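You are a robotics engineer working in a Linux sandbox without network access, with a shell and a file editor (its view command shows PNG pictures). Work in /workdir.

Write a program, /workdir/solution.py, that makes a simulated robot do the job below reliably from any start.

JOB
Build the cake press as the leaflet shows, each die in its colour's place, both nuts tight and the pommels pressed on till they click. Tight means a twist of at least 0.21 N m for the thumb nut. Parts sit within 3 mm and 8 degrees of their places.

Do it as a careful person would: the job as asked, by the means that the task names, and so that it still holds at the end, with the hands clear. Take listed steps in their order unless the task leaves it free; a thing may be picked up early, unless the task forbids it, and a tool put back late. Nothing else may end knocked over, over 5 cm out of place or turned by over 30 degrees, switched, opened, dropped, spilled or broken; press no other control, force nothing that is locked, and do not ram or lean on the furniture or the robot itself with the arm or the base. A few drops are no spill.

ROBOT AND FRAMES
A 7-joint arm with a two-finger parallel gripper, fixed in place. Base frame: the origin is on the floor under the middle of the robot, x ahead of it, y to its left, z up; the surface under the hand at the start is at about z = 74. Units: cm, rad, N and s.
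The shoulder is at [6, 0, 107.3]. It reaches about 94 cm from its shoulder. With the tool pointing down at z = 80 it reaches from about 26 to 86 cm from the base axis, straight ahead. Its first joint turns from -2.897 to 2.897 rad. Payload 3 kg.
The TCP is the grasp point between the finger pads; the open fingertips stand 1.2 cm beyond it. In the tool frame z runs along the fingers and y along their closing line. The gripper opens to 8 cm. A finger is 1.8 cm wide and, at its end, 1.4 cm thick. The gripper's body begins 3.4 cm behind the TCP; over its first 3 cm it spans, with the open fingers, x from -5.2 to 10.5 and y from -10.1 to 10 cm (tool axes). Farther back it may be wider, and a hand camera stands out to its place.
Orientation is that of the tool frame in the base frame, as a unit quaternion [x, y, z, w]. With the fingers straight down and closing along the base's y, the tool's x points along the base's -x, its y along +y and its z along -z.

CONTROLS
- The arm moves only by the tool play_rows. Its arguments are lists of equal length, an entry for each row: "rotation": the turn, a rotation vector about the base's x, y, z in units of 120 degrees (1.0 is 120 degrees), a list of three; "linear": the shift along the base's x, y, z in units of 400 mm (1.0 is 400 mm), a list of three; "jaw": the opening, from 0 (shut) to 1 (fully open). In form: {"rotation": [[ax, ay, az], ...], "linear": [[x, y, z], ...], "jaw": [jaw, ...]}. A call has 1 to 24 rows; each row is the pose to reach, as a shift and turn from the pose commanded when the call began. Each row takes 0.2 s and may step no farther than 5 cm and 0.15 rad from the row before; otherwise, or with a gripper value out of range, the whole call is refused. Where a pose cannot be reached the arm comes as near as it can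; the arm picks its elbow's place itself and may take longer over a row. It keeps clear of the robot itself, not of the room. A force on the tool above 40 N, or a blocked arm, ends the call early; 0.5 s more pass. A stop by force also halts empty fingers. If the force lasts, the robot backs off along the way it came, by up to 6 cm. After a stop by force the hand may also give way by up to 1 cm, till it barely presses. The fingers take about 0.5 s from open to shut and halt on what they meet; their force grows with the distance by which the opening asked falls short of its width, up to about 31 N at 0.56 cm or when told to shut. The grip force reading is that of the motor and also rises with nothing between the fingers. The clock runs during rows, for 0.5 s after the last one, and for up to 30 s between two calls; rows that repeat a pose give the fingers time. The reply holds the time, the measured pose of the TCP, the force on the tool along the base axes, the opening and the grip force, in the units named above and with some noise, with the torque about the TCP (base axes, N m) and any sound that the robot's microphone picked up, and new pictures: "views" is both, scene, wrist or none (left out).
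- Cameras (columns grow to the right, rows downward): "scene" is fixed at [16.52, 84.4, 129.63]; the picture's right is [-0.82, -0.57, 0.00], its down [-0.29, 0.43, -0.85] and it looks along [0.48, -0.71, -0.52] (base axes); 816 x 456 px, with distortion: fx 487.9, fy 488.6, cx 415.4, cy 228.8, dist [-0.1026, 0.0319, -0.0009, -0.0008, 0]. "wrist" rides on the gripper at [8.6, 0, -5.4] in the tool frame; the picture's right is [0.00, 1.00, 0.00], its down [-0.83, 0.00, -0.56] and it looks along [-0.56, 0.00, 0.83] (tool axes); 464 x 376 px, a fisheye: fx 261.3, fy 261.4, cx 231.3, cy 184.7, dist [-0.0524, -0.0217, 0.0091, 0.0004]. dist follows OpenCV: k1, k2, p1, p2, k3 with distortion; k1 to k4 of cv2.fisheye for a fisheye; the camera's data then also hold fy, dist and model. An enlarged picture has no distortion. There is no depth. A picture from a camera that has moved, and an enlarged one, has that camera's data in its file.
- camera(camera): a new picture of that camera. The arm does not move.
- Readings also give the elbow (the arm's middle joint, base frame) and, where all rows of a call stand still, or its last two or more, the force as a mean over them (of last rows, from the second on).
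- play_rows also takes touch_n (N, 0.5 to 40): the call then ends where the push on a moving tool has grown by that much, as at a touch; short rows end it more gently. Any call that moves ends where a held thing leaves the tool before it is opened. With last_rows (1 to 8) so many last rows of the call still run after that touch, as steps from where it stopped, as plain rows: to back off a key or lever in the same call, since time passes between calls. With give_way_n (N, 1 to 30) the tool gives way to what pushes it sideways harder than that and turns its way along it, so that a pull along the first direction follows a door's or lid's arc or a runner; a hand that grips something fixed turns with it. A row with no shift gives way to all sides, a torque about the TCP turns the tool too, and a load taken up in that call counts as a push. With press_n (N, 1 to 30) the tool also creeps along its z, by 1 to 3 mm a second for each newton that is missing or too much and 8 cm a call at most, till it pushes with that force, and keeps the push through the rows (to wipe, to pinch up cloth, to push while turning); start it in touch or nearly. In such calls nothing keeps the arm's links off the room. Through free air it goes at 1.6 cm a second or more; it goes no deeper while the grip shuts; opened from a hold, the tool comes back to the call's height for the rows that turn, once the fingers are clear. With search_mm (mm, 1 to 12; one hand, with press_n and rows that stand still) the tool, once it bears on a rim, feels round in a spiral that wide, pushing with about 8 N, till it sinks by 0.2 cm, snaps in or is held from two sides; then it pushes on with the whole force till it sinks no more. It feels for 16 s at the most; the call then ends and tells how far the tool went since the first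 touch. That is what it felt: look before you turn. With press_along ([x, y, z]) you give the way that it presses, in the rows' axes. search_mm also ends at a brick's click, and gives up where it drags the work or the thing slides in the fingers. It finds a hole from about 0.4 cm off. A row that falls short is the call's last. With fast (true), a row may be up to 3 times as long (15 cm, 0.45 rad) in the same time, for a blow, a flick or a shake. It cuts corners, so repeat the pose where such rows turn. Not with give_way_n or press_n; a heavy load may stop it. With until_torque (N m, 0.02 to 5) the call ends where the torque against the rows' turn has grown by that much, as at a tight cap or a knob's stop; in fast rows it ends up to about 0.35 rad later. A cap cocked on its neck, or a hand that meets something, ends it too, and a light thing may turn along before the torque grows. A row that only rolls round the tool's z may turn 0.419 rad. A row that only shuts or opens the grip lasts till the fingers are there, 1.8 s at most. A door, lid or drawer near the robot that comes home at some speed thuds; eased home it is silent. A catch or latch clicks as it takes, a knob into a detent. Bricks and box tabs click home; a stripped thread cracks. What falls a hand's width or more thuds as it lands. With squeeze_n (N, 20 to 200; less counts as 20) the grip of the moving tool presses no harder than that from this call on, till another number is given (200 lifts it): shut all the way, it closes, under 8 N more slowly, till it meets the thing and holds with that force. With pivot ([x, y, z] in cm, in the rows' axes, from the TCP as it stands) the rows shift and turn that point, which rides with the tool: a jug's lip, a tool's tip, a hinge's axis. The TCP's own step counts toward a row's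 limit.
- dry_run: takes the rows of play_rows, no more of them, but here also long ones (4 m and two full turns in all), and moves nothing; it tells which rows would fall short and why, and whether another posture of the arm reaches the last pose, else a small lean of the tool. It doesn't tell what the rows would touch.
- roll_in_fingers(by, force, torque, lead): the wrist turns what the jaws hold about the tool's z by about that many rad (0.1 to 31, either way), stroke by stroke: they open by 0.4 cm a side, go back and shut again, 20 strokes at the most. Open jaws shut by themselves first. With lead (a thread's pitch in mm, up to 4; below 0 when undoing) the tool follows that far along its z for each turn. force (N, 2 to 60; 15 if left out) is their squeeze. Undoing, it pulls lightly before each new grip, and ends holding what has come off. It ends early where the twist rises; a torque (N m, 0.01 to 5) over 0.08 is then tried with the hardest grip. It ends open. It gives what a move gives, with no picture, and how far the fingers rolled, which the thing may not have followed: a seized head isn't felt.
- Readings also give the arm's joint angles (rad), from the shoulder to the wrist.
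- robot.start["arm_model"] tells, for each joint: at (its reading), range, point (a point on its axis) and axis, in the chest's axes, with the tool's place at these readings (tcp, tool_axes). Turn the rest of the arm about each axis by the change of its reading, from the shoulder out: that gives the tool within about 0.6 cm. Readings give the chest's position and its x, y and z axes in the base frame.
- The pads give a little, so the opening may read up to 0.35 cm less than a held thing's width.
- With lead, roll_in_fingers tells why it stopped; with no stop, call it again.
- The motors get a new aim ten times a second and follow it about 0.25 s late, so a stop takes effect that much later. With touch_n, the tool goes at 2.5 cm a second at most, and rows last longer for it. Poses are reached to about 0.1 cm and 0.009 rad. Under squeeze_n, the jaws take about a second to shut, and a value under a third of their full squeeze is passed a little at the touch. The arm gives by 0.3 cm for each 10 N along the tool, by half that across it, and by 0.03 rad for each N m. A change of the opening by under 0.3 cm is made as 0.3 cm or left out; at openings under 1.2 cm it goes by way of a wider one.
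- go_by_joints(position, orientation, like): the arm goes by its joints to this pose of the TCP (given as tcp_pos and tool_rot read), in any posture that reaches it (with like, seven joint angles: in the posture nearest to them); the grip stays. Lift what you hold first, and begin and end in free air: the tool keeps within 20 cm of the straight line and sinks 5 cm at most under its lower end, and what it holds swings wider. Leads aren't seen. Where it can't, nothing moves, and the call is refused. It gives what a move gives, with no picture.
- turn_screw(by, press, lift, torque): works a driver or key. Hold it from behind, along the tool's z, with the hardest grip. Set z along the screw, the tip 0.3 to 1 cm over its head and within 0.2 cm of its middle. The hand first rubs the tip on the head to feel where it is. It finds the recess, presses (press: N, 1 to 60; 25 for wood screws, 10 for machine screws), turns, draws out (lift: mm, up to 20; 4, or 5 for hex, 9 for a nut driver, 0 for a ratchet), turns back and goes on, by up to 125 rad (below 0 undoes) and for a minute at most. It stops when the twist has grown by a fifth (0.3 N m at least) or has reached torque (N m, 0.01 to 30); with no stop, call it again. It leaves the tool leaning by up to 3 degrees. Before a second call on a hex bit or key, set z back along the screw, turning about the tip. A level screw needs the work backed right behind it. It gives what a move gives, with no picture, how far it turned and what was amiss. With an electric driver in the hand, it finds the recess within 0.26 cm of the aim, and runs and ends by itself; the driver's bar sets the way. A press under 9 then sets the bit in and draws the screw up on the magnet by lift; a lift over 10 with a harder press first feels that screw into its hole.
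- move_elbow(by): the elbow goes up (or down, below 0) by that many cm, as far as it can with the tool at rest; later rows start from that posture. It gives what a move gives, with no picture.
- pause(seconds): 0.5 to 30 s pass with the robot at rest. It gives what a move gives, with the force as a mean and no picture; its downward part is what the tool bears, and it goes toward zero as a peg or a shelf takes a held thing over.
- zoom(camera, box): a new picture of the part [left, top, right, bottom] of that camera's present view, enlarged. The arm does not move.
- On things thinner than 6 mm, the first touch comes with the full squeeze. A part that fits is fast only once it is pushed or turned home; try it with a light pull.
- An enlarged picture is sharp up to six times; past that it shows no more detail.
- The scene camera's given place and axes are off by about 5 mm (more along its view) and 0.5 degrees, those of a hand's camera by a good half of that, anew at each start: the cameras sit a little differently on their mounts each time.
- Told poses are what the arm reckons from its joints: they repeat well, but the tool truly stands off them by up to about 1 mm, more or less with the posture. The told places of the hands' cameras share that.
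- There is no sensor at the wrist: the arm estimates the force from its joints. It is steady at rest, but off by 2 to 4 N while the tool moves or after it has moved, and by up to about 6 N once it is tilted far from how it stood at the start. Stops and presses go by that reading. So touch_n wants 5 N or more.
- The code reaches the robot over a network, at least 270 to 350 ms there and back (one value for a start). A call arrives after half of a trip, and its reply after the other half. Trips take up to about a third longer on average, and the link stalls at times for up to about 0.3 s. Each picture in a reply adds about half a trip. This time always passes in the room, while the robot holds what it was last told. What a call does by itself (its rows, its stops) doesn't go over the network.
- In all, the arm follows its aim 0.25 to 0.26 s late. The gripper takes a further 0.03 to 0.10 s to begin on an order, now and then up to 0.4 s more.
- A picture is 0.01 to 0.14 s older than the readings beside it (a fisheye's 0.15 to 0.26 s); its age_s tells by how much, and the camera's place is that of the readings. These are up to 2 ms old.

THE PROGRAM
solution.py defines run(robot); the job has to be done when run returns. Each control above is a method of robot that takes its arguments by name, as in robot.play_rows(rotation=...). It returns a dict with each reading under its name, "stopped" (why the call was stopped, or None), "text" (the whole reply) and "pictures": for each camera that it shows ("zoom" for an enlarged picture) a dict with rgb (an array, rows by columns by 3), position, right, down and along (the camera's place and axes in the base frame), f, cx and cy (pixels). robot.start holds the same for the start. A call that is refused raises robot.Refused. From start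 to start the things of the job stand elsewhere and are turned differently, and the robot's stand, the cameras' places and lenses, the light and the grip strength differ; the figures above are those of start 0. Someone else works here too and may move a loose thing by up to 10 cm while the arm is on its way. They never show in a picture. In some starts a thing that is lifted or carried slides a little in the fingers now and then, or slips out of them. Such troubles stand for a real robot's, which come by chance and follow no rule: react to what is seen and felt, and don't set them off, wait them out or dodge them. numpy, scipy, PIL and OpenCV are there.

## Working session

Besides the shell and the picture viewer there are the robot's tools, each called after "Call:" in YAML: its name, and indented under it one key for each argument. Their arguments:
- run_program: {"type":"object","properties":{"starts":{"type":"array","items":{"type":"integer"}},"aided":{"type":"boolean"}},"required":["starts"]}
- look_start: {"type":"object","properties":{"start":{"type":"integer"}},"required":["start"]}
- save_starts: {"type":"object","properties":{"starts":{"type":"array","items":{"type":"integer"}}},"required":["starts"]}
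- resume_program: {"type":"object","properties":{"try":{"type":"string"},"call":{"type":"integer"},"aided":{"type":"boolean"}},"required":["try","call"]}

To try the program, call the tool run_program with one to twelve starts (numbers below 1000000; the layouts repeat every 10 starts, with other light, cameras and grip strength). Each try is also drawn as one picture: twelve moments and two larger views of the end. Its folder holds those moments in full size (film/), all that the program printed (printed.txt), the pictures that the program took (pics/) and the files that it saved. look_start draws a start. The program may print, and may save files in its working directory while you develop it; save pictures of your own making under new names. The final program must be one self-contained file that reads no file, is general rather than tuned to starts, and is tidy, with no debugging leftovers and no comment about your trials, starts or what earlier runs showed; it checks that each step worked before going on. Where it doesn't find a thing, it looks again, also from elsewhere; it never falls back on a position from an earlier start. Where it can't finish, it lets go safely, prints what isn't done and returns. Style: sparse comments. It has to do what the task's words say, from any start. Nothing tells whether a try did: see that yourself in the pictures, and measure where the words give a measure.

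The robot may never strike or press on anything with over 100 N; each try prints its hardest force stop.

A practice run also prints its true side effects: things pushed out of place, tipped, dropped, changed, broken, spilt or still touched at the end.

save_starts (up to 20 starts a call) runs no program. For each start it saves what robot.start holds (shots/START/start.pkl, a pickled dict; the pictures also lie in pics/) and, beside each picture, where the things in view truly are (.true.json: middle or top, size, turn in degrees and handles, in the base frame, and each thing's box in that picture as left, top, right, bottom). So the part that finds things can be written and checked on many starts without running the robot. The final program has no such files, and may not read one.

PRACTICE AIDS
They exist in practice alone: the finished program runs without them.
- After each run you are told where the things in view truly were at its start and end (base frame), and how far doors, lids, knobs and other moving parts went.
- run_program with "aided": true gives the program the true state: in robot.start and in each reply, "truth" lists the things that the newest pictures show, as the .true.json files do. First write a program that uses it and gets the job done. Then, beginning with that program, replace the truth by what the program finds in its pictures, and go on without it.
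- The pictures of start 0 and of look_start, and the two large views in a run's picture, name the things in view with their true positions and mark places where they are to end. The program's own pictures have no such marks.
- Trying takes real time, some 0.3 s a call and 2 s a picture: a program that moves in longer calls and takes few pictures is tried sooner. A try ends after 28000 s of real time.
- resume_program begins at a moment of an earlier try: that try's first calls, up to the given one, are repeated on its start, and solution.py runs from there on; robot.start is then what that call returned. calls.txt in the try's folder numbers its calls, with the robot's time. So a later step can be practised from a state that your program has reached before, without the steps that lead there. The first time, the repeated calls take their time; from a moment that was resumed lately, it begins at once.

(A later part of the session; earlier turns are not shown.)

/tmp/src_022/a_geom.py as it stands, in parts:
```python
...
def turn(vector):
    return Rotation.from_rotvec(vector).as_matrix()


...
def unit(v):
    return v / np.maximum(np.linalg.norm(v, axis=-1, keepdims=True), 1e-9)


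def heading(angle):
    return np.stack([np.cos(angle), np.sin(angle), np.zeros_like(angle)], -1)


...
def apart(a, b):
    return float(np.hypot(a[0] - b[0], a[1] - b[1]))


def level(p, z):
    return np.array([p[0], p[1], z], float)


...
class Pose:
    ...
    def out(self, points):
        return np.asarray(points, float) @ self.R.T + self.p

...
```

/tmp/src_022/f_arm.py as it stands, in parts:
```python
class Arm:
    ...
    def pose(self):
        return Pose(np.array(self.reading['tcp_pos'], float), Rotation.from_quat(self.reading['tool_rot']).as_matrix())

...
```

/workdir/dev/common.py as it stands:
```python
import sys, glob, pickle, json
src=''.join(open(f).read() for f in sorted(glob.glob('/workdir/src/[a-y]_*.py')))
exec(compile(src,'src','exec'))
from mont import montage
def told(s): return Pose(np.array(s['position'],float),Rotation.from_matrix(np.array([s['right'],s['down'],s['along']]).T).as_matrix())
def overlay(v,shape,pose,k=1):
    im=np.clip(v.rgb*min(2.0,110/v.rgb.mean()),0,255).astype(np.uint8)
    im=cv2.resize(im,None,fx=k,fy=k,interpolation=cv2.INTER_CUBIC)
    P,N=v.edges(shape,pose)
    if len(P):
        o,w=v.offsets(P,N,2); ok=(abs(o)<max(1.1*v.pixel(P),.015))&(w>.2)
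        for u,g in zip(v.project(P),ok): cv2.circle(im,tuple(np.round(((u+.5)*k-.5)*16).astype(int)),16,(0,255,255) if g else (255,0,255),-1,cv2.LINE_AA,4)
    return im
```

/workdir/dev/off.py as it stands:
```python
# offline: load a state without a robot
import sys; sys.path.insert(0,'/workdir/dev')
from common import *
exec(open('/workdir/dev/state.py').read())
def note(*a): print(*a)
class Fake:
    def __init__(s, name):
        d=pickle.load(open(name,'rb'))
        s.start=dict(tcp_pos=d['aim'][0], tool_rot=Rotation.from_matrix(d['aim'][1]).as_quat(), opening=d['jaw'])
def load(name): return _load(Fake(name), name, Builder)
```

```bash
cd /workdir; awk '/^#/{c=$1} /^tcp_pos/{p=$0} /^joint angles/{j=$0} /out of reach/{print substr(FILENAME,6,10),c,p,j,substr($0,48)}' runs/022*/texts.txt | cut -c1-260; grep -h -B1 -A2 -E 'sight.*(35.396|18.257|14.678)' runs/022*/log.txt | cut -c1-150
```

```text
022_start1 #134 tcp_pos: [40.03, 24.01, 101.0] joint angles: [1.07, -0.347, -0.454, 2.574, -0.19, 0.894, 0.15]  row 1
022_start1 #156 tcp_pos: [47.59, 14.45, 100.97] joint angles: [0.808, -0.271, -0.469, 2.506, -0.15, 0.881, 0.112]  row 1
022_start1 #178 tcp_pos: [63.15, 17.79, 100.99] joint angles: [0.827, 0.248, -0.559, 1.953, 0.161, 0.986, -0.115]  row 1
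022_start1 #200 tcp_pos: [74.49, 21.5, 101.01] joint angles: [0.585, 0.618, -0.377, 1.381, 0.229, 1.183, -0.117]  row 1
022_start1 #236 tcp_pos: [45.22, -21.74, 100.99] joint angles: [-0.003, -0.246, -0.497, 2.48, -0.141, 0.885, 0.105]  row 1
022_start1 #260 tcp_pos: [65.1, -23.23, 100.95] joint angles: [0.063, 0.353, -0.485, 1.805, 0.183, 1.03, -0.122]  row 1
022_start1 #284 tcp_pos: [57.14, -31.96, 100.99] joint angles: [-0.026, 0.262, -0.569, 1.937, 0.166, 0.99, -0.113]  row 1
022_start1 #330 tcp_pos: [32.84, -18.41, 100.96] joint angles: [-0.374, -0.651, -0.241, 2.833, -0.175, 0.955, 0.136]  row 1
022_start2 #5 tcp_pos: [63.55, 2.14, 112.35] joint angles: [0.569, 0.197, -0.583, 1.684, 0.098, 1.47, -0.073]  row 1
022_start2 #35 tcp_pos: [32.14, -22.6, 112.09] joint angles: [-0.646, -0.553, -0.056, 2.45, -0.026, 1.417, 0.024]  row 1
022_start2 #49 tcp_pos: [23.69, 29.7, 112.1] joint angles: [0.737, -0.569, 0.251, 2.447, 0.115, 1.428, -0.124]  row 1
022_start3 #32 tcp_pos: [32.03, -22.99, 112.11] joint angles: [-0.417, -0.567, -0.258, 2.443, -0.124, 1.426, 0.122]  row 1
022_start3 #45 tcp_pos: [24.2, 29.55, 112.08] joint angles: [0.583, -0.59, 0.367, 2.443, 0.176, 1.433, -0.185]  row 1
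022_start3 #48 tcp_pos: [34.2, 59.34, 112.04] joint angles: [1.14, 0.463, -0.017, 1.267, 0.009, 1.588, -0.014]  row 1
022_start3 #59 tcp_pos: [68.0, -21.78, 112.11] joint angles: [-0.089, 0.48, -0.344, 1.267, 0.145, 1.593, -0.082]  row 1
022_start3 #67 tcp_pos: [50.47, -48.43, 112.07] joint angles: [-0.703, 0.464, -0.169, 1.272, 0.066, 1.583, -0.044]  row 1
022_start3 #128 tcp_pos: [55.01, 29.27, 101.04] joint angles: [-0.017, 0.155, 0.572, 2.065, -0.096, 0.948, 0.061]  row 1
022_start3 #150 tcp_pos: [62.27, 20.28, 101.09] joint angles: [-0.244, 0.253, 0.627, 1.957, -0.178, 0.986, 0.126]  row 1
022_start3 #172 tcp_pos: [54.17, 19.22, 101.05] joint angles: [-0.571, -0.026, 0.948, 2.253, 0.028, 0.902, -0.019]  row 1
022_start3 #194 tcp_pos: [43.56, 25.22, 101.08] joint angles: [-0.042, -0.257, 0.625, 2.47, 0.192, 0.887, -0.143]  row 1
022_start3 #216 tcp_pos: [63.36, 38.31, 101.01] joint angles: [0.421, 0.497, 0.208, 1.539, -0.108, 1.119, 0.061]  row 1
022_start3 #465 tcp_pos: [45.07, 33.28, 101.07] joint angles: [0.232, -0.033, 0.471, 2.271, 0.019, 0.901, -0.016]  row 1
022_start5 #5 tcp_pos: [63.42, 2.26, 112.3] joint angles: [0.534, 0.183, -0.541, 1.7, 0.089, 1.457, -0.068]  row 1
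022_start5 #35 tcp_pos: [30.02, -24.9, 112.35] joint angles: [-0.332, -0.6, -0.391, 2.436, -0.19, 1.449, 0.208]  row 1
022_start5 #54 tcp_pos: [38.95, 56.74, 112.31] joint angles: [0.695, 0.499, 0.487, 1.265, -0.209, 1.607, 0.127]  row 1
022_start5 #126 tcp_pos: [45.26, 31.3, 101.04] joint angles: [0.199, -0.072, 0.471, 2.314, 0.044, 0.885, -0.037]  row 1
022_start5 #190 tcp_pos: [50.97, 22.85, 101.0] joint angles: [0.0, -0.063, 0.468, 2.306, 0.038, 0.89, -0.03]  row 1
022_start5 #346 tcp_pos: [53.72, -17.2, 101.05] joint angles: [0.222, -0.056, -0.562, 2.292, -0.044, 0.897, 0.037]  row 1
022_start5 #371 tcp_pos: [46.74, -18.11, 101.03] joint angles: [0.202, -0.272, -0.613, 2.484, -0.199, 0.894, 0.152]  row 1
022_start5 #396 tcp_pos: [57.62, -38.16, 101.06] joint angles: [-0.122, 0.391, -0.579, 1.772, 0.237, 1.049, -0.148]  row 1
#91 checkpoint state01.pkl
#97 sight red die 0.847 [-0.122 0.028 -0.059] -0 [180 12.275 -18.257]
#100 grip 4.33 24.5
#102 hold red die 0.953 [-0.655 0.006 1.649] [-0.014 0.006 -0.007] [0.064 0.524 0] 4.33
--
#259 checkpoint state08.pkl
#264 sight plunger 0.889 [-0.069 0.089 0.065] -0 [0 -3.09 -14.678]
#267 grip 0.96 36.9
#269 hold plunger 0.913 [2.015 -0.006 7.434] [0.033 -0.006 0.044] [-0.027 -0.423 0] 0.96
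--
#296 checkpoint state09.pkl
#301 sight plunger 0.911 [-0.071 0.023 0.011] -0 [0 -10.777 -35.396]
#304 grip 1 36.6
#306 hold plunger 0.946 [4.579 0.003 6.186] [-0.035 0.003 0.053] [0.054 -0.644 0] 1
```

```bash
cd /workdir; cat > /tmp/v.py <<'E'
exec(open('/workdir/dev/off.py').read())
st=pickle.load(open('shots/1/start.pkl','rb')); m=st['arm_model']; C=np.array(st['chest position'])
def fk(q):
    T=Pose(np.zeros(3)); out=[]
    for a,p,ax,x in zip(m['at'],m['point'],m['axis'],q):
        out.append((T.out(p)+C,T.R@ax)); R=turn(np.array(ax)*(x-a)); T=T@Pose(np.array(p)-R@p,R)
    return out,T.out(m['tcp'])+C
o,t=fk([-0.063, 1.014, 0.216, 1.511, -1.292, 0.052, -2.098])
for p,a in o: print(p.round(1),a.round(2))
print(t)
b=load('runs/023_start1/state09.pkl')
for th in b.room.things: print(th.kind.name,th.pose.p.round(1),end='; ')
c=b.room.clutter; print(c[np.hypot(c[:,0]-75,c[:,1]-12)<16].round(0)[::4])
E
python /tmp/v.py; ls runs/023_start1/film; sed -n '253,262p' runs/023_start1/raw.txt | cut -c1-200
```

```text
[  6.    0.  107.3] [0. 0. 1.]
[  6.    0.  107.3] [0.06 1.   0.  ]
[ 32.8  -1.7 124. ] [ 0.85 -0.05  0.53]
[ 37.1  -0.2 117.1] [-0.05  0.98  0.18]
[66.1  6.1 91.3] [ 0.58  0.18 -0.8 ]
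[66.1  6.1 91.3] [-0.8   0.33 -0.5 ]
[74.  15.7 85.2] [ 0.57  0.13 -0.81]
[79.64741739 17.01627113 77.09814119]
base [63.5 -7.6 75.6]; guide bar [46.9 -5.2 74. ]; red die [35.   8.7 73.9]; tube [56.2 17.4 74. ]; green die [47.5 29.2 74. ]; pommel [67.4 56.2 74. ]; thumb nut [80.2 16.9 73.9]; yellow die [77.  34.2 74. ]; tube [83.1 24.1 73.9]; tube [71.8 20.5 73.9]; bed plate [74.5 -5.6 75.2]; plunger [ 73.5 -26.6  73.9]; bush [ 40.2 -23.6  74. ]; bush [ 59.2 -39.   74. ]; bush [ 53.9 -35.4  73.9]; bush [ 54.1 -49.3  74. ]; pommel [ 67.1 -30.3  74. ]; pommel [ 60.2 -48.7  74. ]; pommel [ 66.6 -54.5  73.9]; pommel [ 73.3 -40.2  74. ]; plunger [ 53.  -26.2  74. ]; plunger [ 64.8 -36.9  74. ]; [[87.  1. 80.]
 [87.  6. 80.]
 [87.  7. 81.]
 [87.  8. 81.]
 [87. 10. 81.]
 [87. 12. 79.]]
00_0s.png
01_30s.png
02_56s.png
03_89s.png
04_118s.png
05_155s.png
06_193s.png
07_247s.png
08_316s.png
09_444s.png
10_554s.png
11_659s.png
#253 play_rows 24 {} 484.1 [78.32 16.55 86.43] [1.1 1.3 0.7] 4.69 0.1 [-0.22 0.791 0.419 1.721 -1.065 0.197 -2.178] None
#254 play_rows 2 {} 485.4 [78.76 16.61 86.54] [-0.2 0.5 0.5] 4.69 0 [-0.209 0.801 0.398 1.7 -1.152 0.161 -2.281] None
#255 play_rows 18 {'touch_n': 8} 489.9 [78.79 16.6 77.65] [0.8 1.5 1.2] 4.69 0.1 [-0.066 0.977 0.209 1.557 -1.304 0.045 -2.08] None
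#256 zoom 0 {'camera': 'wrist'} None
#257 play_rows 1 {} 491.6 [78.76 16.75 77.58] [1.8 1.9 0.8] 4.69 0 [-0.061 0.979 0.206 1.555 -1.306 0.045 -2.073] None
#258 play_rows 5 {'touch_n': 8} 493.2 [79.6 16.98 77.1] [-0.6 0.6 -0.3] 4.69 0 [-0.063 1.014 0.216 1.511 -1.292 0.052 -2.098] stopped in row 4: the arm was blocked; the commanded pose is now the measu
#259 play_rows 4 {} 495.3 [79.56 17.07 77.11] [-0.9 0 0.1] 7.99 0.1 [-0.059 1.012 0.213 1.511 -1.295 0.049 -2.093] None
#260 play_rows 13 {'touch_n': 8} 498.8 [79.56 16.89 82.99] [0 1.9 -1.9] 7.99 0 [-0.148 0.888 0.326 1.62 -1.203 0.12 -2.22] None
#261 play_rows 24 {} 504.6 [39.09 9.58 99.62] [1.8 -0.6 0] 7.99 0.1 [-0.333 -0.7 0.663 2.826 0.532 0.901 -0.714] None
#262 play_rows 3 {} 506.6 [34.73 8.48 100.9] [1.9 -0.3 0.5] 7.99 0.1 [-0.099 -0.801 0.414 2.897 0.344 1.023 -0.276] None
```

```bash
cd /workdir; cat > /tmp/v.py <<'E'
exec(open('/workdir/dev/off.py').read())
import re
st=pickle.load(open('shots/1/start.pkl','rb')); m=st['arm_model']; C=np.array(st['chest position'])
def fk(q):
    T=Pose(np.zeros(3)); out=[]
    for a,p,ax,x in zip(m['at'],m['point'],m['axis'],q):
        out.append((T.out(p)+C,T.R@ax)); R=turn(np.array(ax)*(x-a)); T=T@Pose(np.array(p)-R@p,R)
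    return out,Pose(T.out(m['tcp'])+C,T.R@np.array(m['tool_axes']).T)
S=C+m['point'][1]
def posture(pose):
    along=pose.R[:,2]; wrist=flange=pose.p-20.7*along
    for _ in range(4):
        line=wrist-S; d=np.linalg.norm(line)
        slope=np.arcsin(line[2]/d)-np.arccos(np.clip((d*d+39.3**2-32.7**2)/(2*39.3*d),-1,1))-0.212
        fore=unit(level(line,0))*np.cos(slope)+Z*np.sin(slope)
        out=unit(fore-(fore@along)*along); wrist=flange-8.8*out
    return wrist,fore,out
last=None
for f in sorted(glob.glob('runs/02[23]*/texts.txt')):
    for l in open(f):
        if l[0]=='#': c=l.split()[0]
        if l.startswith('joint angles'):
            q=json.loads(l.split(':')[1]); o,p=fk(q)
            lean=np.degrees(np.arccos(-p.R[2,2]))
            if lean>12 and p.p[2]<83 and (last is None or apart(last,p.p)>3):
                last=p.p; w,fo,out=posture(p)
                rad=heading(np.arctan2(p.p[1],p.p[0]-6))
                print(f[5:15],c,'r',round(apart(p.p,S)),'lean',round(lean*np.sign(p.R[:,2]@rad)),'j3,5,6',q[2],q[4],q[5],'pred j6',np.arccos(fo@p.R[:,2]).round(2),'out.rad',(out@rad).round(2),'dW',(o[4][0]-w).round(1),'|W|',np.linalg.norm(w-S).round(1),np.linalg.norm(o[4][0]-S).round(1))
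E
python /tmp/v.py
```

```text
022_start2 #96 r 84 lean 22 j3,5,6 0.504 -0.717 0.63 pred j6 0.53 out.rad 0.93 dW [ 1.7 -1.9  0.1] |W| 69.4 69.8
022_start2 #103 r 71 lean 22 j3,5,6 0.494 -0.929 0.349 pred j6 0.19 out.rad 0.93 dW [ 4.9 -2.   0.6] |W| 55.7 57.3
022_start3 #266 r 83 lean 15 j3,5,6 -0.063 0.079 0.742 pred j6 0.74 out.rad 0.97 dW [0.1 0.3 0. ] |W| 69.4 69.4
022_start3 #273 r 74 lean 15 j3,5,6 -0.066 0.096 0.459 pred j6 0.46 out.rad 0.97 dW [0.1 0.5 0. ] |W| 60.7 60.7
022_start3 #303 r 89 lean 37 j3,5,6 -0.061 0.101 0.353 pred j6 0.35 out.rad 0.8 dW [0.1 0.4 0. ] |W| 70.8 70.8
022_start3 #310 r 75 lean 36 j3,5,6 0.014 0.105 -0.094 pred j6 0.1 out.rad -0.81 dW [-13.7   3.6 -10.3] |W| 70.1 57.5
023_start1 #96 r 65 lean 32 j3,5,6 -0.251 -0.639 -0.295 pred j6 0.18 out.rad 0.84 dW [-1.9 -5.3  1. ] |W| 49.5 50.9
023_start1 #117 r 68 lean 45 j3,5,6 -0.342 -0.302 -0.571 pred j6 0.11 out.rad -0.71 dW [-11.    5.7 -11.8] |W| 59.9 52.0
023_start1 #155 r 71 lean 35 j3,5,6 -0.113 -0.579 -0.195 pred j6 0.2 out.rad -0.82 dW [-13.    5.4  -9.3] |W| 66.9 55.9
023_start1 #177 r 77 lean 22 j3,5,6 0.314 -0.59 0.375 pred j6 0.31 out.rad 0.93 dW [-1.1 -2.9  0.2] |W| 62.8 63.3
023_start1 #234 r 66 lean 20 j3,5,6 0.501 -1.094 0.297 pred j6 0.09 out.rad 0.93 dW [ 5.3 -5.   0.7] |W| 52.7 55.0
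023_start1 #255 r 75 lean 35 j3,5,6 0.209 -1.304 0.045 pred j6 0.13 out.rad -0.82 dW [-8.7 -9.8 -7.5] |W| 70.3 61.6/tmp/v.py:24: RuntimeWarning: invalid value encountered in arccos
  lean=np.degrees(np.arccos(-p.R[2,2]))
```

```bash
cd /workdir; grep -h -E ' (sight|hold|seated) (bed plate|guide bar)' runs/022*/log.txt | awk '{print $2,$3,$5}' | sort | uniq | tr '\n' ';'; echo; grep -h -E ' (hold|seated|target|sight) ' runs/022*/log.txt | sed -E 's/^#[0-9]+ //; s/ \[.*//' | awk '{v=$NF; $NF=""; if(!($0 in lo)||v<lo[$0])lo[$0]=v; if(v>hi[$0])hi[$0]=v} END{for(k in lo)print k,lo[k],hi[k]}' | sort | tr '\n' ';'; echo; grep -h -E ' (lowered|pushed|searched|tapped) ' runs/022*/log.txt | sed -E 's/^#[0-9]+ //; s/ \[.*//' | awk '{v=$NF; $NF=""; a[$0]=a[$0]" "sprintf("%.2f",v)} END{for(k in a)print k,a[k]}' | sort | cut -c1-260
```

```text
hold bed 0.802;hold bed 0.854;hold bed 0.858;hold bed 0.878;hold bed 0.879;hold bed 0.891;hold bed 0.898;hold bed 0.971;hold guide 0.804;hold guide 0.906;hold guide 0.934;hold guide 0.943;hold guide 0.963;hold guide 0.966;hold guide 0.968;hold guide 0.971;hold guide 0.977;hold guide 0.98;seated bed 0.96;seated bed 0.986;seated bed 0.988;seated bed 0.996;seated guide 0.715;seated guide 0.777;seated guide 0.808;seated guide 0.829;sight bed 0.936;sight bed 0.976;sight bed 0.981;sight bed 0.99;sight bed 0.994;sight bed 0.997;sight bed 1;sight guide 0.891;sight guide 0.938;sight guide 0.952;sight guide 0.956;sight guide 0.973;sight guide 0.977;sight guide 0.992;sight guide 1;
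hold bed plate  0.802 0.971;hold bush  0.952 0.992;hold green die  0.88 0.968;hold guide bar  0.804 0.98;hold plunger  0.881 0.946;hold pommel  0.853 0.956;hold red die  0.838 0.966;hold thumb nut  0.706 0.811;hold tube  0.706 0.861;hold yellow die  0.903 0.963;seated bed plate  0.96 0.996;seated bush  0.709 0.758;seated green die  0.914 0.93;seated guide bar  0.715 0.829;seated plunger  0.931 0.974;seated pommel  0.593 0.921;seated red die  0.898 0.929;seated thumb nut  0.591 0.687;seated tube  0.697 0.929;seated yellow die  0.841 0.934;sight bed plate  0.936 1;sight bush  0.049 0.944;sight green die  0.85 0.919;sight guide bar  0.891 1;sight plunger  0.859 0.94;sight pommel  0.766 0.913;sight red die  0.847 0.936;sight thumb nut  0.627 0.672;sight tube  0.693 0.898;sight yellow die  0.875 0.907;target bush  0.938 0.984;target green die  0.957 1;target plunger  0.607 0.861;target pommel  0.958 0.993;target red die  0.976 1;target thumb nut  0.638 0.765;target tube  0.595 0.985;target yellow die  0.938 1;
  0.00 0.00 0.00 0.00 0.00 0.00 0.00 0.00 0.00 0.00 0.00 0.00
lowered bed plate   -0.01 -0.06 -0.04 -0.04
lowered bush   0.16 0.12 0.16 0.16 0.17 0.19 0.16 0.12 0.14 0.17 0.19 0.19
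lowered green die   0.03 0.40 -0.03 0.01
lowered guide bar   0.05 0.02 0.07 0.02
lowered plunger   1.32 1.40 1.40 0.01 1.29 1.30 1.10 1.29 1.25 1.41 1.04 1.31
lowered pommel   0.48 1.32 0.46 0.45 1.33 0.42 0.51 0.40 0.43 0.48 0.40 1.43
lowered red die   0.02 -0.02 -0.03 -0.01
lowered thumb nut   0.83 0.83 1.33 1.34 1.31 0.79 1.34 1.30
lowered tube   -0.05 -0.03 0.03 -0.08 -0.07 -0.07 -0.12 -0.08 -0.08 0.72 -0.06 -0.05
lowered yellow die   0.03 -0.03 -0.00 -0.02
pushed   0.03 0.04 0.03 0.15 0.14 0.33 0.39 0.33 -0.03 0.03 0.01 0.16 0.15 0.19 0.31 0.36 0.30 -0.03 -0.01 0.01 0.14 0.12 0.11 0.37 0.27 0.27 0.04 0.03 -0.00 0.15 0.20 0.19 0.33 0.32 0.41
searched -0.067 stopped in row 3: it sank and bears again, or is held from two sides; the commanded pose is now the measured   0.00
searched 0.481   0.00
```

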